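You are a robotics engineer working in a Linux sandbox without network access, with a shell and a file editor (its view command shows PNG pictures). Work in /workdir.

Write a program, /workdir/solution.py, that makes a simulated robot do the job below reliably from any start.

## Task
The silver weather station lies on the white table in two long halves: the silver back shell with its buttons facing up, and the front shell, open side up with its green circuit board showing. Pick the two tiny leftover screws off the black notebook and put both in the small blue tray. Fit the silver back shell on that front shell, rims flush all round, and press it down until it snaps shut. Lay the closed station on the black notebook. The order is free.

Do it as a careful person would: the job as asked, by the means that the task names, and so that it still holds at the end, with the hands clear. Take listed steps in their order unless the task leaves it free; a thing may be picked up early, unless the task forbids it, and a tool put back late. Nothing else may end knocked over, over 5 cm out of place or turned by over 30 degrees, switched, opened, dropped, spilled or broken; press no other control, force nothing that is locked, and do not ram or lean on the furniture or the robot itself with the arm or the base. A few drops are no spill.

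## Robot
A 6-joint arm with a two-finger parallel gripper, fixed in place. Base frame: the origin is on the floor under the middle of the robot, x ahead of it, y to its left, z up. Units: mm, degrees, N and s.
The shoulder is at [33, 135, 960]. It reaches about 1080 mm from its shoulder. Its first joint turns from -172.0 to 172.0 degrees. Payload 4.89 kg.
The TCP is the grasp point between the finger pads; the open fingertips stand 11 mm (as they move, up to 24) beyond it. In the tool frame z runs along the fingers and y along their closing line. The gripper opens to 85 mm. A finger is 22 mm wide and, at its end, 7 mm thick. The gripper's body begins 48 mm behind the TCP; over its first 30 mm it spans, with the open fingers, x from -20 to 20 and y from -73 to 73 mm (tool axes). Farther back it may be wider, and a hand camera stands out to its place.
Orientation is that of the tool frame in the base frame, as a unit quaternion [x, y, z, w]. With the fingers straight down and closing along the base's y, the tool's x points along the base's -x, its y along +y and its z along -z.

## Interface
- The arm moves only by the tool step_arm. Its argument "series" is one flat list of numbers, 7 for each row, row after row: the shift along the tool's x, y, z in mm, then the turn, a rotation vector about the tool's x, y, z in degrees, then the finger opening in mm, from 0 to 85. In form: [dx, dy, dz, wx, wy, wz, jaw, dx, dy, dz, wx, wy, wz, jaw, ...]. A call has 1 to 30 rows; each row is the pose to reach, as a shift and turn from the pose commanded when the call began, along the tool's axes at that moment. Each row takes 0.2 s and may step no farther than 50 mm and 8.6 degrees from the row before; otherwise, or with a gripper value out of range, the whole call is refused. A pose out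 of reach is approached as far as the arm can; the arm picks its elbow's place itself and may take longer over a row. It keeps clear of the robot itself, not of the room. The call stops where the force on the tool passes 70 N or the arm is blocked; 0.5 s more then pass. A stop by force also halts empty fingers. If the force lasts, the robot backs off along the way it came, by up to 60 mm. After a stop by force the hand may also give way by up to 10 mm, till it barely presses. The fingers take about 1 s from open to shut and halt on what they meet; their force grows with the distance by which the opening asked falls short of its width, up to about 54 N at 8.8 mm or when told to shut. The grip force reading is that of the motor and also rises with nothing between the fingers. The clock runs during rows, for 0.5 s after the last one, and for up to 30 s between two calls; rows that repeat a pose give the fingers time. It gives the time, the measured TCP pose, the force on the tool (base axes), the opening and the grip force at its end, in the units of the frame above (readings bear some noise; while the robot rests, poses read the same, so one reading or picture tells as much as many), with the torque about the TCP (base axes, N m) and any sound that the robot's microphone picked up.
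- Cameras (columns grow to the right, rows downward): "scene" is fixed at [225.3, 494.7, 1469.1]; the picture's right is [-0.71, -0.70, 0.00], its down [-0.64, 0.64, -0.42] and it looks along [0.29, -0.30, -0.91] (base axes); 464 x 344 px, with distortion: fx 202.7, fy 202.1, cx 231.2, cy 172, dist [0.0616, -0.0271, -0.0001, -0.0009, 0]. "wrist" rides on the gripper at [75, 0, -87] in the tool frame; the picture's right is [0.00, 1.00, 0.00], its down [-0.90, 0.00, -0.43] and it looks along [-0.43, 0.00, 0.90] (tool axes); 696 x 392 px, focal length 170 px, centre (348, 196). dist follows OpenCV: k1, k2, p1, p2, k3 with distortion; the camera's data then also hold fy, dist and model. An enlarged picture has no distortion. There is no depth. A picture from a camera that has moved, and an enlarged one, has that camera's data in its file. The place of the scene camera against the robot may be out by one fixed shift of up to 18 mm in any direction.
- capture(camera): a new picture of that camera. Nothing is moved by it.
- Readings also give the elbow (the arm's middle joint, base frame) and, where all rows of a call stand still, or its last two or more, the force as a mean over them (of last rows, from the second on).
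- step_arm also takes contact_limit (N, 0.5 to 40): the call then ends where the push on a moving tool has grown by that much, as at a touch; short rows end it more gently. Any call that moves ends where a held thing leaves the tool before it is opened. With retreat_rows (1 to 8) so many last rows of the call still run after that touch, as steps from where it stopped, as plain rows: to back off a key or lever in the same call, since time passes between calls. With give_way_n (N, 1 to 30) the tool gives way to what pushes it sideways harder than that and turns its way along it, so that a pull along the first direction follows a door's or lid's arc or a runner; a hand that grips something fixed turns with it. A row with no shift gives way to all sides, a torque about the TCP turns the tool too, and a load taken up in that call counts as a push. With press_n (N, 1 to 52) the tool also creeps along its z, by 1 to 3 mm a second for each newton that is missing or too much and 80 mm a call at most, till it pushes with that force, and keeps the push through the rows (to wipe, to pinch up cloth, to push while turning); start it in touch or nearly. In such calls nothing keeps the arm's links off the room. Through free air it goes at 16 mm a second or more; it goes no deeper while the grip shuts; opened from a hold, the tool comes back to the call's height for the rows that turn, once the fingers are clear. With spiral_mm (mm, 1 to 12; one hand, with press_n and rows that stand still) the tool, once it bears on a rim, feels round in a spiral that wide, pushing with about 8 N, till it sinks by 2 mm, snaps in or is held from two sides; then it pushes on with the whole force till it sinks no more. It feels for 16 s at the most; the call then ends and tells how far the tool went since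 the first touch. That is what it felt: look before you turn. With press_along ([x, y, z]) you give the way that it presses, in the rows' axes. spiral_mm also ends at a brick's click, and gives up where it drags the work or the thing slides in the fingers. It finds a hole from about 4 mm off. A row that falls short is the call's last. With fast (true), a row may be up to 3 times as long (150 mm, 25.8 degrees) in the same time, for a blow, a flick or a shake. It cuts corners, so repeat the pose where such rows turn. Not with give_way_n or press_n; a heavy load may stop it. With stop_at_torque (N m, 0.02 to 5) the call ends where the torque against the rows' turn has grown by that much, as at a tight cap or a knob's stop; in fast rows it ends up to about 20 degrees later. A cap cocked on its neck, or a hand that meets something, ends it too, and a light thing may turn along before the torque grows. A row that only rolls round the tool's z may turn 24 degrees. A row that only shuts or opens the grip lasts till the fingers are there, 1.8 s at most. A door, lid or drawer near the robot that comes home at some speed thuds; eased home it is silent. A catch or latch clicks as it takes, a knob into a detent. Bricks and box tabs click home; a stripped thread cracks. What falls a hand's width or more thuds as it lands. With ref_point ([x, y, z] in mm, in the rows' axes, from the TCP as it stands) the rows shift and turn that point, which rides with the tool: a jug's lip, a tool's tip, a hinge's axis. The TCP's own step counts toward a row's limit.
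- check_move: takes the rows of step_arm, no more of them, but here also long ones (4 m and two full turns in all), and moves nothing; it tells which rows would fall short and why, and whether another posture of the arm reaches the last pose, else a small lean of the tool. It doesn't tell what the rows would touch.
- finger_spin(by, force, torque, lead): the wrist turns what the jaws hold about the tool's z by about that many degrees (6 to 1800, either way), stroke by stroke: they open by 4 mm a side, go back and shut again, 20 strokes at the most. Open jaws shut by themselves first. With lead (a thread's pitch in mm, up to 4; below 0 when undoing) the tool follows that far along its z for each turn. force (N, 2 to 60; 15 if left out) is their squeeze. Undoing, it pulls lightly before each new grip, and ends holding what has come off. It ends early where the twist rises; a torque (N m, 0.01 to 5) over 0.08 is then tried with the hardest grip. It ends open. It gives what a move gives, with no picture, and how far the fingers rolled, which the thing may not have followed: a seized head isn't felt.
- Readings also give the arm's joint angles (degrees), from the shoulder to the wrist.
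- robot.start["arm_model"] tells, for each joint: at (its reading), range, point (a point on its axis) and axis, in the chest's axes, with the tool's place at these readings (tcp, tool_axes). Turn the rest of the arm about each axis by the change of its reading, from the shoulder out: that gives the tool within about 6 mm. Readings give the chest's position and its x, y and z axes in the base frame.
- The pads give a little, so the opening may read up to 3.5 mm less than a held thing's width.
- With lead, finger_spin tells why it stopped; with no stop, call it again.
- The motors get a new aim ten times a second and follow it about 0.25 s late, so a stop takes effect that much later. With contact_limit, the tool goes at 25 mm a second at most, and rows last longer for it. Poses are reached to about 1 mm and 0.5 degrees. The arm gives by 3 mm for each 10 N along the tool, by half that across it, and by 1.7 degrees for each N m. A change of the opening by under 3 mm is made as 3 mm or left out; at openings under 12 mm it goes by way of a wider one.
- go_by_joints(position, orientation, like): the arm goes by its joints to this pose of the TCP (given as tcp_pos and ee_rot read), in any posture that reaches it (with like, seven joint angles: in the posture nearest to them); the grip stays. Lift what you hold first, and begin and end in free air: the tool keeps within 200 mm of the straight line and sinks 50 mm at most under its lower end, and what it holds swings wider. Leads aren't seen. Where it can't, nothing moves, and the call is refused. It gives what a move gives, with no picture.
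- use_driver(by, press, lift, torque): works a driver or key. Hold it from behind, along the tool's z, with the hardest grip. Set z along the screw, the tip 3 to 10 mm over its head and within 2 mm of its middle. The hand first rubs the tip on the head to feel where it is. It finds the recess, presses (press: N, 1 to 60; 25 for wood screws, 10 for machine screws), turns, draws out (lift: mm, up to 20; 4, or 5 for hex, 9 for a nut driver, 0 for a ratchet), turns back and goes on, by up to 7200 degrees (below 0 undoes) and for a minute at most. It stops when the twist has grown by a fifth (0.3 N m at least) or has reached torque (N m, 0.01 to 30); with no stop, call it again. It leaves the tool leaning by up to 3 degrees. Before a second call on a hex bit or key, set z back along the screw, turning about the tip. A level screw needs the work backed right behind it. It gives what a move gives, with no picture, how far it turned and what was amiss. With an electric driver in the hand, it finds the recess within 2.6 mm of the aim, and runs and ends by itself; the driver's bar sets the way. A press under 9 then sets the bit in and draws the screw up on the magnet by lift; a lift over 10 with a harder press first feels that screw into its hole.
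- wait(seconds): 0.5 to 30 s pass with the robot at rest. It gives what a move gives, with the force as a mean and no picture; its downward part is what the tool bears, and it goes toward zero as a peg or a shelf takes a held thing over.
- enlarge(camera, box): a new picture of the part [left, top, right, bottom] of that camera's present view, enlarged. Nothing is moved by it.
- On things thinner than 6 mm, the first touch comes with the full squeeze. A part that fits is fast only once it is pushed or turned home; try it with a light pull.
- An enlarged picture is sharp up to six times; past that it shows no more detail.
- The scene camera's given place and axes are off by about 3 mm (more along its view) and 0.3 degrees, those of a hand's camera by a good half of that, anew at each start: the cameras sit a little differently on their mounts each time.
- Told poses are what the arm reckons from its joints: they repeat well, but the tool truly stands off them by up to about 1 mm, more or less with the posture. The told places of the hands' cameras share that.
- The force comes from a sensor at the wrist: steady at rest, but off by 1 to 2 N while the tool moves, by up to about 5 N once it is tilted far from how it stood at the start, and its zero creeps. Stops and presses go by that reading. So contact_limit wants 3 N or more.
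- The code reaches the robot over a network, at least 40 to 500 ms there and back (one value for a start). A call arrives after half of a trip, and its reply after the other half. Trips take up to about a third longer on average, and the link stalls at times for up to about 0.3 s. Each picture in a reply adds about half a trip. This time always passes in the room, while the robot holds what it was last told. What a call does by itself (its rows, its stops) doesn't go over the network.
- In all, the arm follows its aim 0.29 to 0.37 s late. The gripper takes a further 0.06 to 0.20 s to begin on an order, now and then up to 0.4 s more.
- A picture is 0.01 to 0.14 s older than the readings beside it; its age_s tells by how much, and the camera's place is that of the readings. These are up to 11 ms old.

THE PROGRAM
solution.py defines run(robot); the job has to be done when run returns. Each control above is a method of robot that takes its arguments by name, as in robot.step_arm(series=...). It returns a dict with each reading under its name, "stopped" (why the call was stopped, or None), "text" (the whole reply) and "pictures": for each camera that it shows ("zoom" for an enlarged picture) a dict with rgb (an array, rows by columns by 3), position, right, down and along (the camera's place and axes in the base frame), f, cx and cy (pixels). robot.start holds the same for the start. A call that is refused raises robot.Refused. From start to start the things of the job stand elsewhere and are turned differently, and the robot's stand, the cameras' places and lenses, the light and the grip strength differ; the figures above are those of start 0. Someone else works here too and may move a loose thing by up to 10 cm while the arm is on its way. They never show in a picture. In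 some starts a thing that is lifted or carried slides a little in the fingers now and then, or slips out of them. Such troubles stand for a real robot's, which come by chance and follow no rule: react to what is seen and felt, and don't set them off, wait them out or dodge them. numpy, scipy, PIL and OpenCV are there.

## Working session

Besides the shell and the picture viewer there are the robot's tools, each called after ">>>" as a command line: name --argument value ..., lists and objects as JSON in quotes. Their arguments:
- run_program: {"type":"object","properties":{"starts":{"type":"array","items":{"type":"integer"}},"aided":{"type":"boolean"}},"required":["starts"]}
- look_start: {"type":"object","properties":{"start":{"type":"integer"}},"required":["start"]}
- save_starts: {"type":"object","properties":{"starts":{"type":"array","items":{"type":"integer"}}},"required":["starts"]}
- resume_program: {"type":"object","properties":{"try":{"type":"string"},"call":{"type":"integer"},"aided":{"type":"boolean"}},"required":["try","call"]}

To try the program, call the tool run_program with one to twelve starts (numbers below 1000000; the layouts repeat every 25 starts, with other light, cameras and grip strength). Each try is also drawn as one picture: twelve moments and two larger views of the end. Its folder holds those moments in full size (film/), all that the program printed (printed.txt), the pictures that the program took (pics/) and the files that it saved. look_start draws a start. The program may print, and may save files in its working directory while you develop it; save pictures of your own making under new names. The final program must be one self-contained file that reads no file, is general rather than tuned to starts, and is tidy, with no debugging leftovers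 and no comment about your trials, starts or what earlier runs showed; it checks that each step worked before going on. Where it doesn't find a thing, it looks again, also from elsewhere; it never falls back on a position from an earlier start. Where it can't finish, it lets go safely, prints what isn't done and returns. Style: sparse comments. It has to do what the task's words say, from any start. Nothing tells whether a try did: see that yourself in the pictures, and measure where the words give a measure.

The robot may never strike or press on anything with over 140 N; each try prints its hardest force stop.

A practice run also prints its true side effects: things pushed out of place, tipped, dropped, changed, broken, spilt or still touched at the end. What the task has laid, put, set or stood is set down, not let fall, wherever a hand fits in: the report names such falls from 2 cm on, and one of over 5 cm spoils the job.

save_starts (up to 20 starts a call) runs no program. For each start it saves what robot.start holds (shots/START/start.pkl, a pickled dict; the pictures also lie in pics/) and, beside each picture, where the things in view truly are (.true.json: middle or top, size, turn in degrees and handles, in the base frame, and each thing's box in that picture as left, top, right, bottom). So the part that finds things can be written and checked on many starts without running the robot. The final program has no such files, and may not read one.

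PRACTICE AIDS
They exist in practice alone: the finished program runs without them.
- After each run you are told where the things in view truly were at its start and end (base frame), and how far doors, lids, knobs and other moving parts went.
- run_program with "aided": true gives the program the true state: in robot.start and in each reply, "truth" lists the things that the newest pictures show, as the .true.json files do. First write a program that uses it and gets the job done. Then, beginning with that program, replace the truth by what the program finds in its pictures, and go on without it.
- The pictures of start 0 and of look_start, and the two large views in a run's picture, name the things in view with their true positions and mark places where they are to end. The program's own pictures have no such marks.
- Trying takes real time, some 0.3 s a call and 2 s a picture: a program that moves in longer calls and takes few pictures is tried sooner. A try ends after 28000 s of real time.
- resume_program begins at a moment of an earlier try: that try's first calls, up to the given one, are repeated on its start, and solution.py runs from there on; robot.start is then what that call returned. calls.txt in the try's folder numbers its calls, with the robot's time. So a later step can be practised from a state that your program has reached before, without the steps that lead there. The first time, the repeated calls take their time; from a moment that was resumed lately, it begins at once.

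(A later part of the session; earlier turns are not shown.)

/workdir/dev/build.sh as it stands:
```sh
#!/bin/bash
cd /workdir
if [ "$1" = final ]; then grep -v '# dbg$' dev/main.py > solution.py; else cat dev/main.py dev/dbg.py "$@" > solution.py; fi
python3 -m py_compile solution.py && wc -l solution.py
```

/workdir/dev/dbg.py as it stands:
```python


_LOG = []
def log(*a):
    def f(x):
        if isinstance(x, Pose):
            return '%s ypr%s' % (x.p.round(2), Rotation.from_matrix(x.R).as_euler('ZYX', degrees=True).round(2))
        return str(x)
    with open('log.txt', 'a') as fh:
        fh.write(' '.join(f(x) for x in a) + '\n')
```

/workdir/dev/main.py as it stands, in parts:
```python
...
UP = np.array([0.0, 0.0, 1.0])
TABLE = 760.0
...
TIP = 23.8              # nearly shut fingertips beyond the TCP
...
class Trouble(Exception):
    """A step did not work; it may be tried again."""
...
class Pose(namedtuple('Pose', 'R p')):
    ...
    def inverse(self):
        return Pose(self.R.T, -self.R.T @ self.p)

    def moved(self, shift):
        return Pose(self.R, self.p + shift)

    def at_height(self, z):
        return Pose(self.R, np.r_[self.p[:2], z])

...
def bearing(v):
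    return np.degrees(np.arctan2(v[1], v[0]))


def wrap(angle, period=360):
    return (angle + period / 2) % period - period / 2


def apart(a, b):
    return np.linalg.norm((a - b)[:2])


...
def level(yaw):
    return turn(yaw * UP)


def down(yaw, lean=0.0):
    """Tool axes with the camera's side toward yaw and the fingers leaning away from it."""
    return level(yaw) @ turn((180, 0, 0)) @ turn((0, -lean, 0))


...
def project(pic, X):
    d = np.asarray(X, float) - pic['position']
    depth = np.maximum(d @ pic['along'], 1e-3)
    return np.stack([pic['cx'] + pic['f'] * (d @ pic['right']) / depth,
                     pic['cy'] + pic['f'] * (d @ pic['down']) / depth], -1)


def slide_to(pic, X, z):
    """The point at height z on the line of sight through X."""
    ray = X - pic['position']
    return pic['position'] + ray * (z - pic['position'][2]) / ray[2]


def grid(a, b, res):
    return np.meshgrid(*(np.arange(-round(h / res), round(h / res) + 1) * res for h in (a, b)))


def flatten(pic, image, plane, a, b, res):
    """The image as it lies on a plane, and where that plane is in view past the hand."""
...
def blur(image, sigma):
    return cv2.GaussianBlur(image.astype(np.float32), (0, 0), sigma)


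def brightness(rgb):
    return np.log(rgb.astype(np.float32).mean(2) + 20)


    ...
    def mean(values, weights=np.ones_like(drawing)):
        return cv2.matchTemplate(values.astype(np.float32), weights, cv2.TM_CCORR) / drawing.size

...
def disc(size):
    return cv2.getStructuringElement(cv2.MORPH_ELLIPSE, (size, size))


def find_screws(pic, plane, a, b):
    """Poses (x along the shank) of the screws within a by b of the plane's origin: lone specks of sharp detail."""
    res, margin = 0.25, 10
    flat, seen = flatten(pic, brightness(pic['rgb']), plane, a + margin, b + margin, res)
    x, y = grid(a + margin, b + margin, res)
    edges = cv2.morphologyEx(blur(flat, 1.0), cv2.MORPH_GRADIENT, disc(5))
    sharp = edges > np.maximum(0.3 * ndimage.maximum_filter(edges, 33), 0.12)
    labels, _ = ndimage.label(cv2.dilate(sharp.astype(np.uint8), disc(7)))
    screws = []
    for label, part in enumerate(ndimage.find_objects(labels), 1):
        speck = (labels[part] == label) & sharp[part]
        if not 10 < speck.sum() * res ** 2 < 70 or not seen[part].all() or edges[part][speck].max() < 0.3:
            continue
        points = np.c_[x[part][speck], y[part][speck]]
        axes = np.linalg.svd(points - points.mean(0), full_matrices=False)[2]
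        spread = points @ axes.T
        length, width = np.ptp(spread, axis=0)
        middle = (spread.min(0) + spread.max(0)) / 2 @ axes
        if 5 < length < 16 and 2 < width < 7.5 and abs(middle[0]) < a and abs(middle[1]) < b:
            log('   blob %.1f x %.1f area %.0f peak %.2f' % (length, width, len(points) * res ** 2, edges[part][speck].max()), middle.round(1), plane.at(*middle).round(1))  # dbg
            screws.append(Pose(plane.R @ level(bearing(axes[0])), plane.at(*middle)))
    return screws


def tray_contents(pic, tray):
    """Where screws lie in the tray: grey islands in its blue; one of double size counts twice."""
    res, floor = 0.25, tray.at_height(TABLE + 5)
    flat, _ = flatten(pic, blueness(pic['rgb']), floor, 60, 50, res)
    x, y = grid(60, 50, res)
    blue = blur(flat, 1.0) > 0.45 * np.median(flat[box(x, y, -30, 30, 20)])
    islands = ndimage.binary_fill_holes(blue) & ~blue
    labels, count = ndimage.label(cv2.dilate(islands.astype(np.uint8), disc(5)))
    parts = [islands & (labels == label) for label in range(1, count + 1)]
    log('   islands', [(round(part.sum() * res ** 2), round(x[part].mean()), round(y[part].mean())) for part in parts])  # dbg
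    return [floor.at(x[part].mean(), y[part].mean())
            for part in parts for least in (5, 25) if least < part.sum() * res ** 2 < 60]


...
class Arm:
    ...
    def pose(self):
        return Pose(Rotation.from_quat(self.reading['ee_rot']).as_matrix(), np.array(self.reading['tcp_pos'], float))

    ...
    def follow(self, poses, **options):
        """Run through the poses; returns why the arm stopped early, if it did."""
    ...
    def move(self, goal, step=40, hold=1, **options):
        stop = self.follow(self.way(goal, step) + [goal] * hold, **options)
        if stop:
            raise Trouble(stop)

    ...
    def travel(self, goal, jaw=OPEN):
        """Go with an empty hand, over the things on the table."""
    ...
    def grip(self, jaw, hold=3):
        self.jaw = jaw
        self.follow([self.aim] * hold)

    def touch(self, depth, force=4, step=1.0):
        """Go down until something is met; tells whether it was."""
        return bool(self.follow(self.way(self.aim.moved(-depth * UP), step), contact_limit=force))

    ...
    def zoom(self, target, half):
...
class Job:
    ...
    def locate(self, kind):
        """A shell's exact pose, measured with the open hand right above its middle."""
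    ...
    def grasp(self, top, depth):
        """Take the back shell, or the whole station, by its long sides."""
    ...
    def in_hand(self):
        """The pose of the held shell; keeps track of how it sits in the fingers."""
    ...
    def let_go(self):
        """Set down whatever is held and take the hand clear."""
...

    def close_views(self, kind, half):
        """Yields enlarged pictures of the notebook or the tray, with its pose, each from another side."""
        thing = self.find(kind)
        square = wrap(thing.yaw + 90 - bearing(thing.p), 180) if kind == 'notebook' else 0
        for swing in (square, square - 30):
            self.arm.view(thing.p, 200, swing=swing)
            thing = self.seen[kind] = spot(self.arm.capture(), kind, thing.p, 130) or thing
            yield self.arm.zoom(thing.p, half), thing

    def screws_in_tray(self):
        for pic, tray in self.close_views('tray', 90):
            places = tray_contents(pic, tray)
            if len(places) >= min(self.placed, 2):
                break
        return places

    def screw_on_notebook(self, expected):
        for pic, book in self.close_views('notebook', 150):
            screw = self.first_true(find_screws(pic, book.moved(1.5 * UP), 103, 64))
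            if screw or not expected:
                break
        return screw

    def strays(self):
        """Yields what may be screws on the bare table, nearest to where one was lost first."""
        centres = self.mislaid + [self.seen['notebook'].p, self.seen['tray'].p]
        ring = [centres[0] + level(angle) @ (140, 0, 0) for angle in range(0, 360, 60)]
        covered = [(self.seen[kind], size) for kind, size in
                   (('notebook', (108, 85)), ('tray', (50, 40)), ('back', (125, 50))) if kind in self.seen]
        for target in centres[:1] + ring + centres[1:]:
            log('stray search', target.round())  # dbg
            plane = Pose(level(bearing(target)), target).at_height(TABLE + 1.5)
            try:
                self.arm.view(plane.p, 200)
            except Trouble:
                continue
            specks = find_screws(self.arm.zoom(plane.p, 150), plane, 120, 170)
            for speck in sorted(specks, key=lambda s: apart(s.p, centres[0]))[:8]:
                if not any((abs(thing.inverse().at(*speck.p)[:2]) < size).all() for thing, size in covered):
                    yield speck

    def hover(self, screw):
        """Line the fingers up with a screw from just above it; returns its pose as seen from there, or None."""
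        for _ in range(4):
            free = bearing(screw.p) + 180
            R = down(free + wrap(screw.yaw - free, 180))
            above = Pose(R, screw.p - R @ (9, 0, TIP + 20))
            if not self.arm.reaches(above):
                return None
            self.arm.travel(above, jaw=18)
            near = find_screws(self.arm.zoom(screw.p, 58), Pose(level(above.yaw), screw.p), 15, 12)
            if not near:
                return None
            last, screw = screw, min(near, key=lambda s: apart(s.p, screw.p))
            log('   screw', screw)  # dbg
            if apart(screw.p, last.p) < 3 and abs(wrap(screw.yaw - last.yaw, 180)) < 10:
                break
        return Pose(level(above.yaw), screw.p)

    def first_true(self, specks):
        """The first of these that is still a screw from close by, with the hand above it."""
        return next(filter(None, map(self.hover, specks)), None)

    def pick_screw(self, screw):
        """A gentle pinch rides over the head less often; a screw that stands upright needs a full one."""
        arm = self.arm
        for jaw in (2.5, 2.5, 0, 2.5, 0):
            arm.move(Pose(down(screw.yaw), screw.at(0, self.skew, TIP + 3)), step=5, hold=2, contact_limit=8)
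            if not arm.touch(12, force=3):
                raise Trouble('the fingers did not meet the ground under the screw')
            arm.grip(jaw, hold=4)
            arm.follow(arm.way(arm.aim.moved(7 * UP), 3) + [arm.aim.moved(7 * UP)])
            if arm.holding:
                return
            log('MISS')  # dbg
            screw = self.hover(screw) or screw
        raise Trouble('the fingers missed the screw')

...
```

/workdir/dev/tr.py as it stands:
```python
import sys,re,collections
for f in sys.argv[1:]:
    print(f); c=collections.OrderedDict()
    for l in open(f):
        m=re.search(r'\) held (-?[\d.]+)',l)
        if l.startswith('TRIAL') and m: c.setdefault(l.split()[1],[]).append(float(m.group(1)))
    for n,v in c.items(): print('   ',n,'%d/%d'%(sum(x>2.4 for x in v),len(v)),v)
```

View /workdir/pics/a.png

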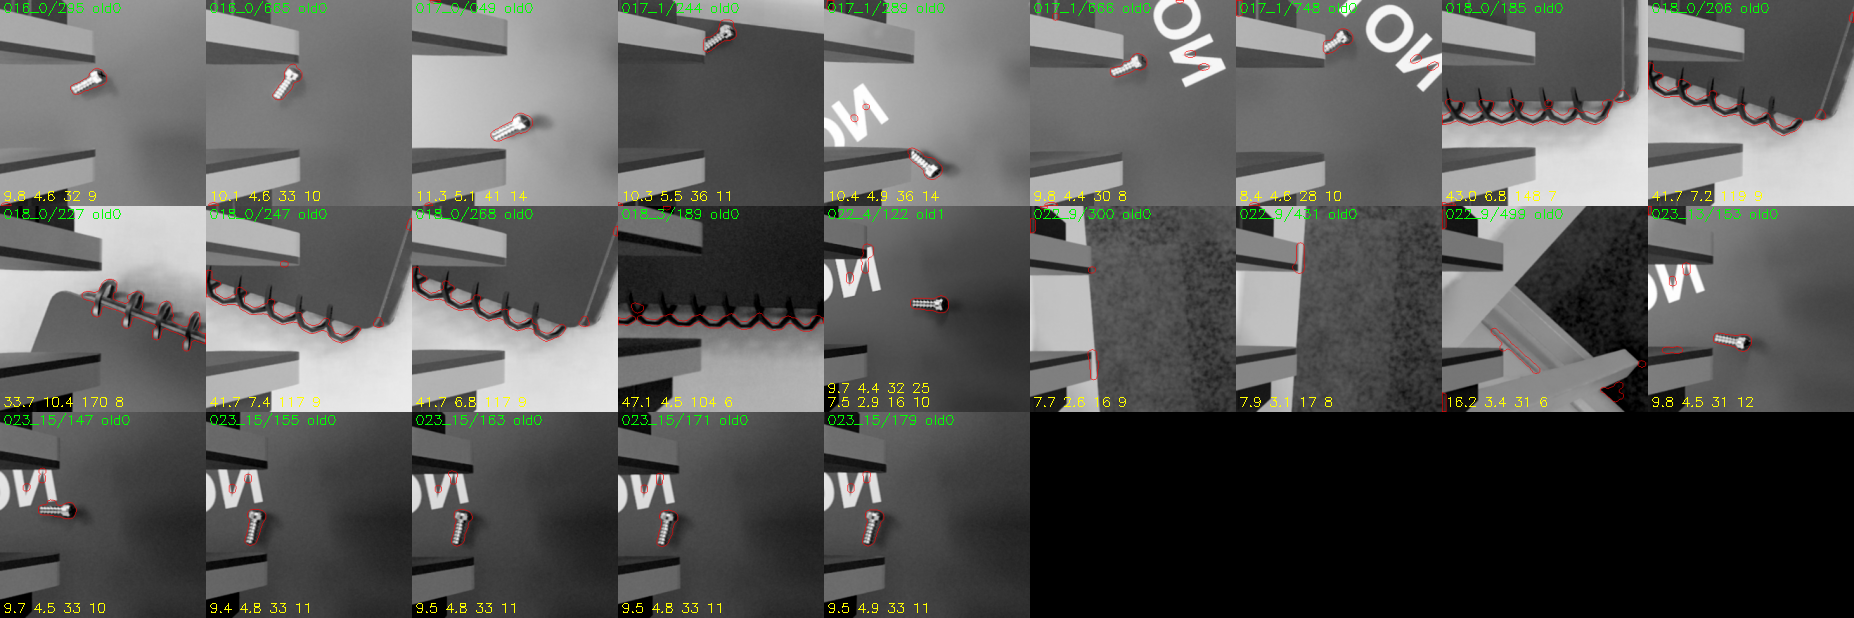

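```bash
cd /workdir && cp dev/main.py dev/main_v2.py && python3 - <<'E'
s=open('dev/main.py').read()
a=s.index('def find_screws('); b=s.index('def tray_contents(')
s=s[:a]+'''def footprint(pic, z):
    """The middle, on the plane at height z, of what a picture shows, and its half sizes there."""
    height, width = pic['rgb'].shape[:2]
    rays = [pic['f'] * pic['along'] + (u - pic['cx']) * pic['right'] + (v - pic['cy']) * pic['down']
            for u in (0, width) for v in (0, height)]
    R = level(bearing(pic['right']))
    corners = np.array([slide_to(pic, pic['position'] + ray, z) for ray in rays]) @ R
    return Pose(R, R @ (corners.min(0) + corners.max(0)) / 2), *np.minimum(np.ptp(corners, axis=0)[:2] / 2, 120)


def find_screws(pic, z):
    """Poses (x along the shank) of the screws at height z in a sharp enlargement: patches of fine detail."""
    res = 0.16
    plane, a, b = footprint(pic, z)
    flat, seen = flatten(pic, brightness(pic['rgb']), plane, a, b, res)
    if not seen.any():
        return []
    x, y = grid(a, b, res)
    flat = blur(flat, 0.6)
    detail = cv2.morphologyEx(flat, cv2.MORPH_CLOSE, disc(9)) - cv2.morphologyEx(flat, cv2.MORPH_OPEN, disc(9))
    grain = cv2.medianBlur(np.uint8(np.minimum(detail * 1000, 255)), 81) / 1000
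    rough = np.uint8(blur(detail, 2) > 1.5 * grain + 0.03)
    if z < TABLE + 3:
        rough[cv2.dilate(np.uint8(blur(flat, 3) < np.percentile(flat[seen], 75) - 0.9), disc(11)) > 0] = 0
    rough = cv2.morphologyEx(cv2.morphologyEx(rough, cv2.MORPH_CLOSE, disc(5)), cv2.MORPH_OPEN, disc(11))
    labels, _ = ndimage.label(rough)
    screws = []
    for label, part in enumerate(ndimage.find_objects(labels), 1):
        patch = labels[part] == label
        if not 16 < patch.sum() * res ** 2 < 60 or not seen[part].all():
            continue
        points = np.c_[x[part][patch], y[part][patch]]
        axes = np.linalg.svd(points - points.mean(0), full_matrices=False)[2]
        spread = points @ axes.T
        length, width = np.ptp(spread, axis=0)
        middle = (spread.min(0) + spread.max(0)) / 2 @ axes
        if 5 < length < 14 and 3.3 < width < 7.5:
            log('   blob %.1f x %.1f area %.0f' % (length, width, len(points) * res ** 2), plane.at(*middle).round(1))  # dbg
            screws.append(Pose(plane.R @ level(bearing(axes[0])), plane.at(*middle)))
    return screws


'''+s[b:]
a=s.index('    def screw_on_notebook('); b=s.index('    def strays(')
s=s[:a]+'''    def survey(self, centre):
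        """What may be screws round a point that is in view, from six sharp enlargements."""
        tiles = [centre + level(self.arm.aim.yaw) @ (x, y, 0) for x in (-52, 0, 52) for y in (-50, 50)]
        return [screw for tile in tiles for screw in find_screws(self.arm.zoom(tile, 58), centre[2])]

    def screw_on_notebook(self, expected):
        for book in self.close_views('notebook'):
            specks = self.survey(book.at(z=1.5))
            screw = self.first_true(s for s in specks if (abs(book.inverse().at(*s.p)[:2]) < (106, 78)).all())
            if screw or not expected:
                break
        return screw

'''+s[b:]
s=s.replace('''    def close_views(self, kind, half):
        """Yields enlarged pictures of the notebook or the tray, with its pose, each from another side."""''','''    def close_views(self, kind):
        """Yields the pose of the notebook or the tray, each time with the camera over it from another side."""''')
s=s.replace("            yield self.arm.zoom(thing.p, half), thing\n","            yield thing\n")
s=s.replace("""        for pic, tray in self.close_views('tray', 90):
            places = tray_contents(pic, tray)""","""        for tray in self.close_views('tray'):
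            places = tray_contents(self.arm.zoom(tray.p, 90), tray)""")
s=s.replace("specks = find_screws(self.arm.zoom(plane.p, 150), plane, 120, 170)","specks = self.survey(plane.p)")
s=s.replace("""            above = Pose(R, screw.p - R @ (9, 0, TIP + 20))""","""            above = Pose(R, screw.p - R @ (6, 0, TIP + 28))""")
s=s.replace("""            self.arm.travel(above, jaw=18)
            near = find_screws(self.arm.zoom(screw.p, 58), Pose(level(above.yaw), screw.p), 15, 12)
""","""            self.arm.travel(above, jaw=40)
            near = [s for s in find_screws(self.arm.zoom(screw.p, 58), screw.p[2]) if apart(s.p, screw.p) < 30]
""")
s=s.replace("""            arm.move(Pose(down(screw.yaw), screw.at(0, self.skew, TIP + 3)), step=5""","""            arm.jaw = 18
            arm.move(Pose(down(screw.yaw), screw.at(0, self.skew, TIP + 3)), step=5""")
open('dev/main.py','w').write(s)
E
cat > dev/y2.py <<'E'

def run(robot):
    job = Job(robot); arm = job.arm
    job.grasp(job.locate('back'), 0); arm.move(arm.aim.moved(10 * UP), step=5); job.in_hand(); job.let_go()
    screw = job.screw_on_notebook(True)
    book = job.seen['notebook']
    if book.R[0, 0] > 0: book = book @ Pose(level(180), np.zeros(3))
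    home = book.at(-35, 0, 1.5)
    rng = np.random.default_rng(int(robot.start['tcp_pos'][0]))
    def trial(name, jaw, stage=None):
        nonlocal screw
        last = screw
        screw = job.hover(screw) or job.screw_on_notebook(True)
        if not screw: raise Trouble('gone')
        log('TRIAL   moved %.0f' % apart(last.p, screw.p))
        arm.jaw = 18
        arm.move(Pose(down(screw.yaw), screw.at(0, job.skew, TIP + 3)), step=5, hold=2, contact_limit=8)
        arm.touch(12, force=3); z0 = arm.pose.p[2]
        if stage: arm.grip(stage, hold=3)
        arm.grip(jaw, hold=4)
        r = arm.reading; res = (r['opening'], r['finger_force'], float(round(r['tcp_pos'][2] - z0, 1)))
        arm.follow(arm.way(arm.aim.at_height(z0 + 7), 3) + [arm.aim.at_height(z0 + 7)])
        ok = arm.holding
        log('TRIAL', name, res, 'held', arm.opening if ok else 0, arm.reading['finger_force'])
        if not ok: return
        d = book.R[:, 1] * 40
        R = arm.aim.R
        at = lambda o: Pose(R, home + o).at_height(z0 + 7)
        for phase in rng.permutation(['still', 'slow', 'fast']):
            t0 = arm.reading['time_s']
            if phase == 'still': way = [arm.aim] * 15
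            else:
                step = 5 if phase == 'slow' else 18
                way = []; keep = arm.aim
                for o in ((d, 0 * d) if phase == 'slow' else (d, -d, d, 0 * d)):
                    way += arm.way(at(o), step); arm.aim = way[-1]
                arm.aim = keep
            arm.follow(way)
            if not arm.holding:
                log('TRIAL   LOST in', phase, 'after %.1f' % (arm.reading['time_s'] - t0))
                screw = Pose(screw.R, arm.pose.p).at_height(screw.p[2])
                return
        arm.move(arm.aim.at_height(z0 + 0.8), step=3)
        arm.grip(14)
        screw = Pose(screw.R, arm.pose.p).at_height(screw.p[2])
    try:
        for k in range(9):
            trial('j2.5', 2.5)
            trial('j3.0', 3.0)
            trial('s5.5-0', 0, stage=5.5)
            trial('j3.4', 3.4)
    except Trouble as why:
        print(why)
E
dev/build.sh dev/y2.py
```

```text
892 solution.py
```

>>> run_program --starts '[17,0,12]' --aided true

```text
start 17: the program ran to its end; ended at 733 s after 426 calls; force stops 0; side effects: none; picture: runs/025_start17/film.png
truly, at the start (base frame, mm): screw tray middle [811.0, 433.0, 768.0], turned -147.0 degrees; silver weather station middle [566.0, 495.0, 767.0], turned -45.0 degrees; notebook middle [750.0, 283.0, 766.0], turned 45.0 degrees; silver station back shell middle [354.0, 707.0, 770.0], turned -45.0 degrees; silver station battery cover middle [303.0, 758.0, 779.0], turned -45.0 degrees
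truly, at the end (base frame, mm): case screw middle [773.0, 259.0, 774.0], turned -60.0 degrees; screw tray middle [811.0, 433.0, 768.0], turned -147.0 degrees; case screw middle [702.0, 283.0, 775.0], turned -43.0 degrees; silver weather station middle [566.0, 495.0, 767.0], turned -45.0 degrees; notebook middle [750.0, 282.0, 766.0], turned 45.0 degrees; silver station talk button middle [649.0, 411.0, 768.0], slid to -0.0 (shut 0.0, open 1.0); stand cord middle [865.0, 501.0, 765.0]; battery charger middle [1015.0, 449.0, 773.0], turned -41.0 degrees; battery charger cord middle [1189.0, 325.0, 779.0]; stand adapter plug middle [1190.0, 196.0, 890.0], turned -135.0 degrees; sponge middle [1131.0, 502.0, 776.0]
truly, parts that move: tester button slides from 0 (shut) to 1 (open) mm: -0 at the start, -0 to -0 on the way, -0 at the end; silver station hour button slides from 0 (shut) to 1 (open) mm: -0 at the start, -0 to -0 on the way, -0 at the end; silver station unit button slides from 0 (shut) to 1 (open) mm: -0 at the start, -0 to -0 on the way, -0 at the end; silver station alarm button slides from 0 (shut) to 1 (open) mm: -0 at the start, -0 to -0 on the way, -0 at the end; silver station channel button slides from 0 (shut) to 1 (open) mm: -0 at the start, -0 to -0 on the way, -0 at the end; silver station talk button slides from 0 (shut) to 1 (open) mm: -0 at the start, -0 to -0 on the way, -0 at the end; charger start button slides from 0 (shut) to 1 (open) mm: -0 at the start, -0 to -0 on the way, -0 at the end

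start 0: the program ran to its end; ended at 786 s after 438 calls; force stops 0; side effects: none; picture: runs/025_start0/film.png
truly, at the start (base frame, mm): screw tray middle [720.0, 652.0, 770.0], turned -144.0 degrees; silver weather station middle [566.0, 495.0, 767.0], turned -45.0 degrees; notebook middle [750.0, 283.0, 766.0], turned 45.0 degrees
truly, at the end (base frame, mm): case screw middle [776.0, 257.0, 774.0], turned -8.0 degrees; screw tray middle [720.0, 652.0, 770.0], turned -144.0 degrees; case screw middle [703.0, 283.0, 775.0], turned -42.0 degrees; silver weather station middle [566.0, 495.0, 767.0], turned -45.0 degrees; notebook middle [752.0, 283.0, 766.0], turned 45.0 degrees; silver station talk button middle [649.0, 411.0, 768.0], slid to -0.0 (shut 0.0, open 1.0); stand cord middle [865.0, 501.0, 765.0]; battery charger middle [1015.0, 449.0, 773.0], turned -41.0 degrees; battery charger cord middle [1189.0, 325.0, 779.0]; stand adapter plug middle [1190.0, 196.0, 890.0], turned -135.0 degrees; sponge middle [1131.0, 502.0, 776.0]
truly, parts that move: silver station alarm button slides from 0 (shut) to 1 (open) mm: -0 at the start, -0 to -0 on the way, -0 at the end; silver station hour button slides from 0 (shut) to 1 (open) mm: -0 at the start, -0 to -0 on the way, -0 at the end; silver station unit button slides from 0 (shut) to 1 (open) mm: -0 at the start, -0 to -0 on the way, -0 at the end; silver station channel button slides from 0 (shut) to 1 (open) mm: -0 at the start, -0 to -0 on the way, -0 at the end; silver station talk button slides from 0 (shut) to 1 (open) mm: -0 at the start, -0 to -0 on the way, -0 at the end; charger start button slides from 0 (shut) to 1 (open) mm: -0 at the start, -0 to -0 on the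 way, -0 at the end

start 12: the program ran to its end; ended at 935 s after 445 calls; force stops 0; side effects: none; picture: runs/025_start12/film.png
truly, at the start (base frame, mm): screw tray middle [822.0, 599.0, 768.0], turned -122.0 degrees; silver weather station middle [495.0, 566.0, 767.0], turned -45.0 degrees; notebook middle [679.0, 354.0, 766.0], turned 45.0 degrees; silver station back shell middle [283.0, 778.0, 770.0], turned -45.0 degrees; silver station battery cover middle [232.0, 829.0, 779.0], turned -45.0 degrees
truly, at the end (base frame, mm): case screw middle [706.0, 326.0, 774.0], turned -15.0 degrees; screw tray middle [822.0, 599.0, 768.0], turned -122.0 degrees; case screw middle [633.0, 354.0, 775.0], turned -40.0 degrees; silver weather station middle [495.0, 566.0, 767.0], turned -45.0 degrees; notebook middle [682.0, 353.0, 766.0], turned 45.0 degrees; stand cord middle [794.0, 572.0, 765.0]; charger start button middle [960.0, 487.0, 788.0], slid to -0.0 (shut 0.0, open 1.0); battery charger middle [944.0, 520.0, 773.0], turned -41.0 degrees; battery charger cord middle [1118.0, 396.0, 779.0]; stand adapter plug middle [1119.0, 267.0, 890.0], turned -135.0 degrees; sponge middle [1060.0, 573.0, 776.0]
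truly, parts that move: silver station talk button slides from 0 (shut) to 1 (open) mm: -0 at the start, -0 to -0 on the way, -0 at the end; charger start button slides from 0 (shut) to 1 (open) mm: -0 at the start, -0 to -0 on the way, -0 at the end; silver station alarm button slides from 0 (shut) to 1 (open) mm: -0 at the start, -0 to -0 on the way, -0 at the end; silver station unit button slides from 0 (shut) to 1 (open) mm: -0 at the start, -0 to -0 on the way, -0 at the end; silver station hour button slides from 0 (shut) to 1 (open) mm: -0 at the start, -0 to -0 on the way, -0 at the end; silver station channel button slides from 0 (shut) to 1 (open) mm: -0 at the start, -0 to -0 on the way, -0 at the end
```

```bash
cd /workdir; python3 dev/tr.py runs/025*/log.txt; for d in runs/025*; do echo $d; cat $d/printed.txt; grep -B1 LOST $d/log.txt | grep -v '^--' | cut -c1-120; grep -h TRIAL $d/log.txt | grep -A1 -E 'held 0 |LOST' | grep moved | tr -d 'TRIALmoved' | tr '\n' ' '; echo; done
```

```text
runs/025_start0/log.txt
    j2.5 6/9 [0.0, 3.1, 3.1, 3.1, 3.1, 0.0, 0.0, 3.1, 3.1]
    j3.0 8/9 [0.0, 3.1, 3.1, 3.1, 3.1, 3.1, 3.1, 3.1, 3.1]
    s5.5-0 9/9 [3.1, 3.1, 3.1, 3.1, 3.1, 3.1, 3.1, 3.1, 3.1]
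    j3.4 0/9 [0.0, 0.0, 0.0, 0.0, 0.0, 0.0, 0.0, 0.0, 0.0]
runs/025_start12/log.txt
    j2.5 8/9 [3.2, 3.2, 3.2, 3.2, 3.2, 3.2, 3.2, 3.2, 0.0]
    j3.0 6/9 [3.2, 0.0, 3.2, 3.2, 3.2, 3.2, 0.0, 0.0, 3.2]
    s5.5-0 9/9 [3.2, 3.2, 3.2, 3.2, 3.2, 3.2, 3.2, 3.2, 3.2]
    j3.4 2/9 [0.0, 0.0, 0.0, 0.0, 3.2, 0.0, 0.0, 0.0, 3.2]
runs/025_start17/log.txt
    j2.5 7/9 [3.0, 3.0, 3.0, 0.0, 0.0, 3.0, 3.0, 3.0, 3.0]
    j3.0 4/9 [0.0, 3.0, 3.0, 0.0, 0.0, 3.0, 3.0, 0.0, 0.0]
    s5.5-0 7/9 [3.0, 3.0, 0.0, 3.0, 0.0, 3.0, 3.0, 3.0, 3.0]
    j3.4 0/9 [0.0, 0.0, 0.0, 0.0, 0.0, 0.0, 0.0, 0.0, 0.0]
runs/025_start0
     > 716.0 [757.4, 239.3, 804.0] [-0.5, -0.3, -0.7] 2.0 0.0 {} stopped in row 5: the held thing left the tool; the com
TRIAL   LOST in slow after 1.4
    4     0     0     0     0     0     8     1     0     3     0     0     21 
runs/025_start12
     > 468.8 [708.5, 327.6, 804.1] [-0.3, 1.2, 0.5] 2.0 0.0 {} stopped in row 4: the held thing left the tool; the comma
TRIAL   LOST in still after 1.4
    0     0     5     0     0     2     0     1     0     1     0     4 
runs/025_start17
     > 201.0 [774.4, 257.7, 803.9] [-0.3, -0.1, 0.2] 0.0 41.4 {} stopped in row 6: the held thing left the tool; the com
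TRIAL   LOST in fast after 1.8
     > 269.5 [748.7, 232.3, 803.9] [0.2, 0.3, 0.1] 1.9 0.1 {} stopped in row 14: the held thing left the tool; the comma
TRIAL   LOST in fast after 3.2
     > 514.4 [748.4, 230.8, 803.9] [0.4, 0.0, 0.2] 1.9 0.1 {} stopped in row 13: the held thing left the tool; the comma
TRIAL   LOST in fast after 3.3
    0     1     19     1     39     1     1     2     0     1     2     1     1     0     0     13     0     0     0     1 
```

```bash
cd /workdir && for d in runs/025*; do echo $d; grep -B7 LOST $d/log.txt | cut -c1-105 | grep -v "contact_limit"; done
```

```text
runs/025_start0
     > 709.4 [774.4, 256.0, 797.0] [-0.5, 0.6, 0.9] 3.1 17.2 {}   
     > 710.9 [774.4, 255.9, 804.0] [-0.6, -0.2, -0.8] 3.1 17.0 {}   
TRIAL j2.5 (3.1, 17.2, 0.2) held 3.1 17.0
     > 714.6 [774.4, 255.9, 804.0] [-0.7, 0.1, -0.7] 3.1 16.5 {}   
     > 716.0 [757.4, 239.3, 804.0] [-0.5, -0.3, -0.7] 2.0 0.0 {} stopped in row 5: the held thing left th
TRIAL   LOST in slow after 1.4
runs/025_start12
TRIAL   moved 0
     > 465.7 [708.8, 327.6, 797.1] [0.1, 1.5, 0.6] 3.2 51.5 {}   
     > 467.4 [708.4, 327.6, 804.1] [0.0, 1.4, 0.4] 3.2 51.6 {}   
TRIAL j2.5 (3.2, 51.5, 0.2) held 3.2 51.6
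     > 468.8 [708.5, 327.6, 804.1] [-0.3, 1.2, 0.5] 2.0 0.0 {} stopped in row 4: the held thing left the 
TRIAL   LOST in still after 1.4
runs/025_start17
     > 191.8 [773.6, 257.3, 797.2] [0.5, 0.0, 0.0] 6.1 0.0 {}   
     > 193.8 [773.6, 257.3, 797.2] [0.3, -0.2, 0.1] 3.0 46.1 {}   
     > 195.3 [773.5, 257.3, 803.6] [-0.2, -0.1, -0.9] 3.0 45.8 {}   
TRIAL s5.5-0 (3.0, 46.1, 0.0) held 3.0 45.8
     > 199.2 [773.7, 257.1, 803.8] [0.2, -0.4, -0.2] 3.0 46.3 {}   
     > 201.0 [774.4, 257.7, 803.9] [-0.3, -0.1, 0.2] 0.0 41.4 {} stopped in row 6: the held thing left th
TRIAL   LOST in fast after 1.8
--
     > 257.1 [776.4, 259.3, 797.1] [-0.1, 0.5, 0.6] 3.0 15.5 {}   
     > 258.5 [776.2, 259.2, 803.9] [0.3, 0.3, -0.7] 3.0 15.8 {}   
TRIAL j3.0 (3.0, 15.5, 0.1) held 3.0 15.8
     > 262.6 [773.2, 257.4, 804.2] [0.1, -0.3, -0.6] 3.0 16.2 {}   
     > 266.3 [773.1, 257.4, 804.2] [0.1, 0.0, -0.3] 3.0 16.2 {}   
     > 269.5 [748.7, 232.3, 803.9] [0.2, 0.3, 0.1] 1.9 0.1 {} stopped in row 14: the held thing left the 
TRIAL   LOST in fast after 3.2
--
     > 502.1 [772.6, 258.0, 797.2] [-0.6, 0.4, 0.0] 3.0 16.2 {}   
     > 503.6 [772.7, 258.0, 803.6] [0.3, 0.1, -0.6] 3.0 15.6 {}   
TRIAL j2.5 (3.0, 16.2, 0.1) held 3.0 15.6
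     > 507.4 [773.9, 256.8, 804.0] [-0.7, 0.2, -0.7] 3.0 16.1 {}   
     > 511.1 [774.3, 257.7, 804.3] [-0.9, -0.1, -0.4] 3.0 15.7 {}   
     > 514.4 [748.4, 230.8, 803.9] [0.4, 0.0, 0.2] 1.9 0.1 {} stopped in row 13: the held thing left the 
TRIAL   LOST in fast after 3.3
```

```bash
cd /workdir && cat > dev/y3.py <<'E'

def run(robot):
    job = Job(robot); arm = job.arm
    job.skew = -0.18
    screw = job.screw_on_notebook(True)
    rows = []
    for k in range(10):
        screw = job.hover(screw) or job.screw_on_notebook(True)
        arm.jaw = 18
        arm.move(Pose(down(screw.yaw), screw.at(0, job.skew, TIP + 3)), step=5, hold=2, contact_limit=8)
        arm.touch(12, force=3); z0 = arm.pose.p[2]
        arm.grip(5.5, hold=3); arm.grip(0, hold=4)
        row = []
        def snap():
            pic = arm.zoom(arm.pose.at(0, 0, 23), 40)
            u, v = project(pic, arm.pose.at(0, 0, 23)).astype(int)
            im = cv2.resize(pic['rgb'][v - 70:v + 70, u - 35:u + 35, ::-1], None, fx=1.6, fy=1.6, interpolation=cv2.INTER_CUBIC)
            cv2.putText(im, '%.0f %.1f' % (arm.reading['time_s'], arm.opening), (2, 12), 0, 0.45, (0, 255, 0), 1); row.append(im)
        snap()
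        arm.follow(arm.way(arm.aim.at_height(z0 + 7), 3) + [arm.aim.at_height(z0 + 7)]); snap()
        for j in range(6):
            if arm.holding:
                keep = arm.aim; way = []
                for o in (30, -30, 0):
                    way += arm.way(keep.moved(o * keep.R[:, 0]), 12); arm.aim = way[-1]
                arm.aim = keep
                arm.follow(way + [keep] * 4)
            snap()
        rows.append(np.hstack(row))
        if arm.holding: arm.move(arm.aim.at_height(z0 + 0.8), step=3)
        arm.grip(14)
        screw = Pose(screw.R, arm.pose.p).at_height(screw.p[2])
    cv2.imwrite('held.png', np.hstack([np.vstack(rows[:5]), np.vstack(rows[5:])]))
E
dev/build.sh dev/y3.py
```

```text
872 solution.py
```

>>> run_program --starts '[17]' --aided true

```text
start 17: the program ran to its end; ended at 415 s after 267 calls; force stops 0; side effects: none; picture: runs/026_start17/film.png
truly, at the start (base frame, mm): screw tray middle [811.0, 433.0, 768.0], turned -147.0 degrees; silver weather station middle [566.0, 495.0, 767.0], turned -45.0 degrees; notebook middle [750.0, 283.0, 766.0], turned 45.0 degrees; silver station back shell middle [354.0, 707.0, 770.0], turned -45.0 degrees; silver station battery cover middle [303.0, 758.0, 779.0], turned -45.0 degrees
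truly, at the end (base frame, mm): case screw middle [782.0, 263.0, 774.0], turned -20.0 degrees; screw tray middle [811.0, 433.0, 768.0], turned -147.0 degrees; case screw middle [702.0, 283.0, 775.0], turned -45.0 degrees; silver weather station middle [566.0, 495.0, 767.0], turned -45.0 degrees; notebook middle [750.0, 283.0, 766.0], turned 45.0 degrees; silver station talk button middle [649.0, 411.0, 768.0], slid to -0.0 (shut 0.0, open 1.0); stand cord middle [865.0, 501.0, 765.0]; battery charger middle [1015.0, 449.0, 773.0], turned -41.0 degrees; battery charger cord middle [1189.0, 325.0, 779.0]; stand adapter plug middle [1190.0, 196.0, 890.0], turned -135.0 degrees; sponge middle [1131.0, 502.0, 776.0]
truly, parts that move: tester button slides from 0 (shut) to 1 (open) mm: -0 at the start, -0 to -0 on the way, -0 at the end; silver station channel button slides from 0 (shut) to 1 (open) mm: -0 at the start, -0 to -0 on the way, -0 at the end; silver station unit button slides from 0 (shut) to 1 (open) mm: -0 at the start, -0 to -0 on the way, -0 at the end; silver station hour button slides from 0 (shut) to 1 (open) mm: -0 at the start, -0 to -0 on the way, -0 at the end; silver station alarm button slides from 0 (shut) to 1 (open) mm: -0 at the start, -0 to -0 on the way, -0 at the end; silver station talk button slides from 0 (shut) to 1 (open) mm: -0 at the start, -0 to -0 on the way, -0 at the end; charger start button slides from 0 (shut) to 1 (open) mm: -0 at the start, -0 to -0 on the way, -0 at the end
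```

View /workdir/runs/026_start17/held.png

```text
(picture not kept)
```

```bash
cd /workdir && python3 - <<'E'
s=open('dev/main.py').read()
s=s.replace('''        middle = (spread.min(0) + spread.max(0)) / 2 @ axes
        if 5 < length < 14''','''        middle = (spread.min(0) + spread.max(0)) / 2 @ axes
        head = axes[0] * np.sign(spread[:, 0] @ spread[:, 1] ** 2)
        if 5 < length < 14''')
s=s.replace("screws.append(Pose(plane.R @ level(bearing(axes[0])), plane.at(*middle)))","screws.append(Pose(plane.R @ level(bearing(head)), plane.at(*middle)))")
s=s.replace("Poses (x along the shank) of the screws at height z","Poses (x toward the head) of the screws at height z")
open('dev/main.py','w').write(s)
E
cat > dev/y4.py <<'E'

def run(robot):
    job = Job(robot); arm = job.arm
    job.grasp(job.locate('back'), 0); arm.move(arm.aim.moved(10 * UP), step=5); job.in_hand(); job.let_go()
    screw = job.screw_on_notebook(True)
    sh = np.array([33, 135, 0.])
    if robot.start['tcp_pos'][0] > 0:
        for lean in (0, 6, 12, 20, 30):
            for off in (0, 45):
                lo, hi = 700, 1150
                for _ in range(7):
                    r = (lo + hi) / 2; R = down(30 + 180 + off, lean)
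                    p = sh + level(30) @ (r, 0, 0) + TABLE * UP - R @ (11, 0, TIP)
                    if 'every row is in reach' in robot.check_move(series=arm.row(Pose(R, p))): lo = r
                    else: hi = r
                log('REACH', lean, off, lo)
    book = job.seen['notebook']
    if book.R[0, 0] > 0: book = book @ Pose(level(180), np.zeros(3))
    home = book.at(-35, 0, 1.5)
    def trial(name, lean=0, m=0, across=0, along=0):
        nonlocal screw
        last = screw
        for _ in range(4):
            free = bearing(screw.p) + 180
            yaw = free + wrap(screw.yaw + across - free, 180)
            R = down(yaw, lean)
            arm.travel(Pose(R, screw.p - R @ (6, 0, TIP + 28)), jaw=40)
            near = [s for s in find_screws(arm.zoom(screw.p, 58), screw.p[2]) if apart(s.p, screw.p) < 30]
            if not near:
                screw = job.screw_on_notebook(True)
                if not screw: raise Trouble('gone')
                continue
            old, screw = screw, min(near, key=lambda s: apart(s.p, screw.p))
            if apart(old.p, screw.p) < 8 and abs(wrap(old.yaw - screw.yaw, 180)) < 15: break
        log('TRIAL   moved %.0f' % apart(last.p, screw.p))
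        arm.jaw = 18
        if lean: goal = Pose(R, screw.at(3.4) + level(yaw) @ (m, 0, 3) - R @ (11, -job.skew, TIP))
        else: goal = Pose(R, screw.p + 3 * UP - R @ (along, -job.skew, TIP))
        arm.move(goal, step=5, hold=2, contact_limit=8)
        arm.touch(12, force=3); z0 = arm.pose.p[2]
        low = arm.pose.at(11, 0, TIP)[2]
        arm.grip(5.5, hold=3); o1 = arm.opening
        arm.grip(0, hold=4)
        r = arm.reading; res = (o1, r['opening'], r['finger_force'], float(round(r['tcp_pos'][2] - z0, 1)), float(round(low, 1)), int(abs(wrap(screw.yaw - yaw))))
        arm.follow(arm.way(arm.aim.at_height(z0 + 7), 3) + [arm.aim.at_height(z0 + 7)] * 4)
        ok = arm.holding
        log('TRIAL', name, res, 'held', arm.opening if ok else 0, arm.reading['finger_force'])
        if not ok: return
        rel = arm.pose.inverse() @ screw
        arm.follow(arm.way(Pose(down(free, lean), arm.aim.p + home - screw.p), 8))
        screw = arm.pose @ rel
        screw = Pose(level(arm.pose.yaw), screw.p).at_height(home[2])
        if not arm.holding: log('TRIAL   LOST'); return
        arm.move(arm.aim.at_height(z0 + 0.8), step=3)
        arm.grip(14)
    try:
        for k in range(5):
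            trial('l8m2', 8, 2); trial('l8m4', 8, 4); trial('l16m1', 16, 1); trial('l16m3', 16, 3)
            trial('a35', across=35); trial('a60', across=60); trial('x7', along=7); trial('x-7', along=-7)
    except Trouble as why:
        print(why)
E
dev/build.sh dev/y4.py
```

```text
901 solution.py
```

>>> run_program --starts '[0,12]' --aided true

```text
start 0: the program ran to its end; ended at 659 s after 462 calls; force stops 0; side effects: none; picture: runs/027_start0/film.png
truly, at the start (base frame, mm): screw tray middle [720.0, 652.0, 770.0], turned -144.0 degrees; silver weather station middle [566.0, 495.0, 767.0], turned -45.0 degrees; notebook middle [750.0, 283.0, 766.0], turned 45.0 degrees
truly, at the end (base frame, mm): case screw middle [826.0, 198.0, 762.0], turned 150.0 degrees; screw tray middle [720.0, 652.0, 770.0], turned -144.0 degrees; case screw middle [702.0, 284.0, 775.0], turned -41.0 degrees; silver weather station middle [566.0, 495.0, 767.0], turned -45.0 degrees; notebook middle [750.0, 283.0, 766.0], turned 45.0 degrees; silver station talk button middle [649.0, 411.0, 768.0], slid to -0.0 (shut 0.0, open 1.0); stand cord middle [865.0, 501.0, 765.0]; battery charger middle [1015.0, 449.0, 773.0], turned -41.0 degrees; stand adapter plug middle [1190.0, 196.0, 890.0], turned -135.0 degrees; battery charger cord middle [1189.0, 325.0, 779.0]; sponge middle [1131.0, 502.0, 776.0]
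truly, parts that move: silver station alarm button slides from 0 (shut) to 1 (open) mm: -0 at the start, -0 to -0 on the way, -0 at the end; silver station hour button slides from 0 (shut) to 1 (open) mm: -0 at the start, -0 to -0 on the way, -0 at the end; silver station unit button slides from 0 (shut) to 1 (open) mm: -0 at the start, -0 to -0 on the way, -0 at the end; silver station channel button slides from 0 (shut) to 1 (open) mm: -0 at the start, -0 to -0 on the way, -0 at the end; silver station talk button slides from 0 (shut) to 1 (open) mm: -0 at the start, -0 to -0 on the way, -0 at the end; charger start button slides from 0 (shut) to 1 (open) mm: -0 at the start, -0 to -0 on the way, -0 at the end

start 12: the program ran to its end; ended at 851 s after 507 calls; force stops 1, the hardest at 70 N; side effects: none; picture: runs/027_start12/film.png
truly, at the start (base frame, mm): screw tray middle [822.0, 599.0, 768.0], turned -122.0 degrees; silver weather station middle [495.0, 566.0, 767.0], turned -45.0 degrees; notebook middle [679.0, 354.0, 766.0], turned 45.0 degrees; silver station back shell middle [283.0, 778.0, 770.0], turned -45.0 degrees; silver station battery cover middle [232.0, 829.0, 779.0], turned -45.0 degrees
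truly, at the end (base frame, mm): case screw middle [704.0, 327.0, 774.0], turned 129.0 degrees; screw tray middle [822.0, 599.0, 768.0], turned -122.0 degrees; case screw middle [636.0, 357.0, 775.0], turned -39.0 degrees; silver weather station middle [495.0, 566.0, 767.0], turned -45.0 degrees; notebook middle [687.0, 358.0, 766.0], turned 47.0 degrees; silver station talk button middle [579.0, 482.0, 768.0], slid to -0.0 (shut 0.0, open 1.0); stand cord middle [794.0, 572.0, 765.0]; battery charger cord middle [1118.0, 396.0, 779.0]; stand adapter plug middle [1119.0, 267.0, 890.0], turned -135.0 degrees
truly, parts that move: silver station talk button slides from 0 (shut) to 1 (open) mm: -0 at the start, -0 to -0 on the way, -0 at the end; charger start button slides from 0 (shut) to 1 (open) mm: -0 at the start, -0 to -0 on the way, -0 at the end; silver station alarm button slides from 0 (shut) to 1 (open) mm: -0 at the start, -0 to -0 on the way, -0 at the end; silver station unit button slides from 0 (shut) to 1 (open) mm: -0 at the start, -0 to -0 on the way, -0 at the end; silver station hour button slides from 0 (shut) to 1 (open) mm: -0 at the start, -0 to -0 on the way, -0 at the end; silver station channel button slides from 0 (shut) to 1 (open) mm: -0 at the start, -0 to -0 on the way, -0 at the end
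```

```bash
cd /workdir && python3 dev/tr.py runs/027*/log.txt; grep REACH runs/027_start0/log.txt; cat runs/027*/printed.txt; grep -h TRIAL runs/027*/log.txt | grep -A1 -E 'held 0 |LOST' | grep -v '^--' | cut -c7-90 | paste - - | head -50
```

```text
runs/027_start0/log.txt
    l8m2 1/5 [3.1, 0.0, 0.0, 0.0, 0.0]
    l8m4 0/5 [0.0, 0.0, 0.0, 0.0, 0.0]
    l16m1 0/5 [0.0, 0.0, 0.0, 0.0, 0.0]
    l16m3 0/5 [0.0, 0.0, 0.0, 0.0, 0.0]
    a35 0/5 [0.0, 0.0, 0.0, 0.0, 0.0]
    a60 0/5 [0.0, 0.0, 0.0, 0.0, 0.0]
    x7 0/5 [0.0, 0.0, 0.0, 0.0, 0.0]
    x-7 0/5 [0.0, 0.0, 0.0, 0.0, 0.0]
runs/027_start12/log.txt
    l8m2 3/5 [3.2, 0.0, 0.0, 3.2, 3.2]
    l8m4 1/5 [0.0, 0.0, 0.0, 3.2, 0.0]
    l16m1 0/5 [0.0, 0.0, 0.0, 0.0, 0.0]
    l16m3 0/5 [0.0, 0.0, 0.0, 0.0, 0.0]
    a35 2/5 [0.0, 3.2, 0.0, 0.0, 3.2]
    a60 2/5 [3.2, 0.0, 0.0, 3.2, 0.0]
    x7 5/5 [3.2, 3.2, 3.2, 3.2, 3.2]
    x-7 4/5 [0.0, 2.9, 3.5, 3.2, 2.9]
REACH 0 0 861.71875
REACH 0 45 865.234375
REACH 6 0 889.84375
REACH 6 45 886.328125
REACH 12 0 917.96875
REACH 12 45 907.421875
REACH 20 0 949.609375
REACH 20 45 935.546875
REACH 30 0 984.765625
REACH 30 45 963.671875
  LOST	  moved 82
l8m4 (5.4, 0.0, 43.2, 0.0, 772.0, 0) held 0 43.1	  moved 3
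l16m1 (6.1, 0.0, 43.3, 0.0, 771.3, 0) held 0 43.5	  moved 1
l16m3 (6.1, 0.0, 42.9, 0.1, 769.6, 0) held 0 43.1	  moved 7
a35 (6.1, 0.0, 43.5, 0.0, 773.0, 145) held 0 43.1	  moved 14
a60 (6.1, 0.0, 43.2, 0.0, 772.9, 59) held 0 43.1	  moved 12
x7 (6.1, 0.0, 42.8, 0.0, 772.9, 0) held 0 42.7	  moved 0
x-7 (6.1, 0.0, 42.6, 0.0, 773.2, 1) held 0 43.5	  moved 2
l8m2 (6.1, 0.0, 43.4, 0.1, 772.3, 2) held 0 43.6	  moved 0
l8m4 (6.1, 0.0, 43.3, 0.0, 772.3, 2) held 0 43.4	  moved 3
l16m1 (6.1, 0.0, 43.1, 0.2, 771.3, 1) held 0 43.6	  moved 0
l16m3 (6.1, 0.0, 43.7, -0.2, 771.4, 0) held 0 42.8	  moved 7
a35 (6.1, 0.0, 43.3, 0.0, 772.9, 146) held 0 43.0	  moved 14
a60 (6.1, 0.0, 42.8, 0.0, 772.9, 57) held 0 43.0	  moved 13
x7 (6.1, 0.0, 43.5, 0.0, 772.6, 0) held 0 43.0	  moved 0
x-7 (6.1, 0.0, 43.5, 0.0, 772.9, 0) held 0 43.1	  moved 2
l8m2 (6.1, 0.0, 43.7, 0.1, 772.3, 0) held 0 42.9	  moved 0
l8m4 (6.1, 0.0, 42.6, 0.0, 771.7, 1) held 0 43.6	  moved 3
l16m1 (6.1, 0.0, 43.7, -0.1, 770.8, 0) held 0 43.3	  moved 0
l16m3 (6.1, 0.0, 43.2, -0.1, 771.0, 0) held 0 43.7	  moved 8
a35 (6.1, 0.0, 43.7, 0.0, 773.2, 147) held 0 43.4	  moved 14
a60 (6.1, 0.0, 43.1, 0.0, 773.1, 59) held 0 43.7	  moved 12
x7 (6.1, 0.0, 43.1, 0.1, 772.9, 1) held 0 43.3	  moved 0
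x-7 (6.1, 0.0, 43.3, 0.0, 773.0, 0) held 0 43.3	  moved 2
l8m2 (6.1, 0.0, 42.8, 0.0, 772.9, 0) held 0 43.4	  moved 0
l8m4 (6.1, 0.0, 43.2, 0.0, 771.8, 1) held 0 43.4	  moved 3
l16m1 (6.1, 0.0, 43.0, 0.1, 771.1, 1) held 0 43.4	  moved 0
l16m3 (6.1, 0.0, 43.3, 0.0, 771.4, 0) held 0 43.3	  moved 7
a35 (6.1, 0.0, 43.0, 0.0, 773.1, 146) held 0 43.6	  moved 14
a60 (6.1, 0.0, 43.1, 0.1, 773.0, 61) held 0 43.1	  moved 12
x7 (6.1, 0.0, 43.4, 0.0, 773.1, 1) held 0 43.2	  moved 0
x-7 (6.1, 0.0, 43.0, 0.0, 773.1, 0) held 0 42.9	  moved 2
l8m2 (6.1, 0.0, 43.2, 0.0, 772.4, 0) held 0 43.2	  moved 0
l8m4 (6.1, 0.0, 43.8, 0.0, 772.4, 1) held 0 43.3	  moved 3
l16m1 (6.1, 0.0, 43.7, 0.3, 771.4, 0) held 0 43.6	  moved 0
l16m3 (6.1, 0.0, 43.1, 0.0, 771.8, 0) held 0 43.3	  moved 7
a35 (6.1, 0.0, 43.0, 0.0, 773.1, 146) held 0 43.2	  moved 14
a60 (6.1, 0.0, 43.1, 0.1, 773.0, 58) held 0 43.5	  moved 12
x7 (6.1, 0.0, 43.6, 0.0, 773.1, 0) held 0 43.5	  moved 0
x-7 (6.1, 0.0, 43.5, 0.0, 773.0, 0) held 0 43.4	  moved 0
l8m4 (6.1, 0.0, 45.9, 2.4, 773.4, 0) held 0 46.3	  moved 2
l16m1 (6.1, 0.0, 46.8, 1.7, 773.4, 5) held 0 45.3	  moved 2
l16m3 (6.1, 0.0, 46.0, 1.7, 773.5, 3) held 0 45.4	  moved 2
a35 (6.1, 0.0, 46.6, 2.5, 773.5, 31) held 0 45.6	  moved 3
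x-7 (6.1, 0.0, 47.1, 2.8, 773.4, 8) held 0 45.5	  moved 2
l8m2 (6.1, 0.0, 46.9, 2.2, 773.1, 9) held 0 45.7	  moved 2
l8m4 (6.1, 0.0, 45.2, 1.6, 773.4, 3) held 0 45.7	  moved 1
l16m1 (6.1, 0.0, 47.0, 1.2, 773.4, 5) held 0 45.7	  moved 2
l16m3 (6.1, 0.0, 46.9, 0.7, 773.5, 4) held 0 46.0	  moved 1
a60 (6.1, 0.0, 45.5, 1.3, 773.6, 50) held 0 46.1	  moved 13
```

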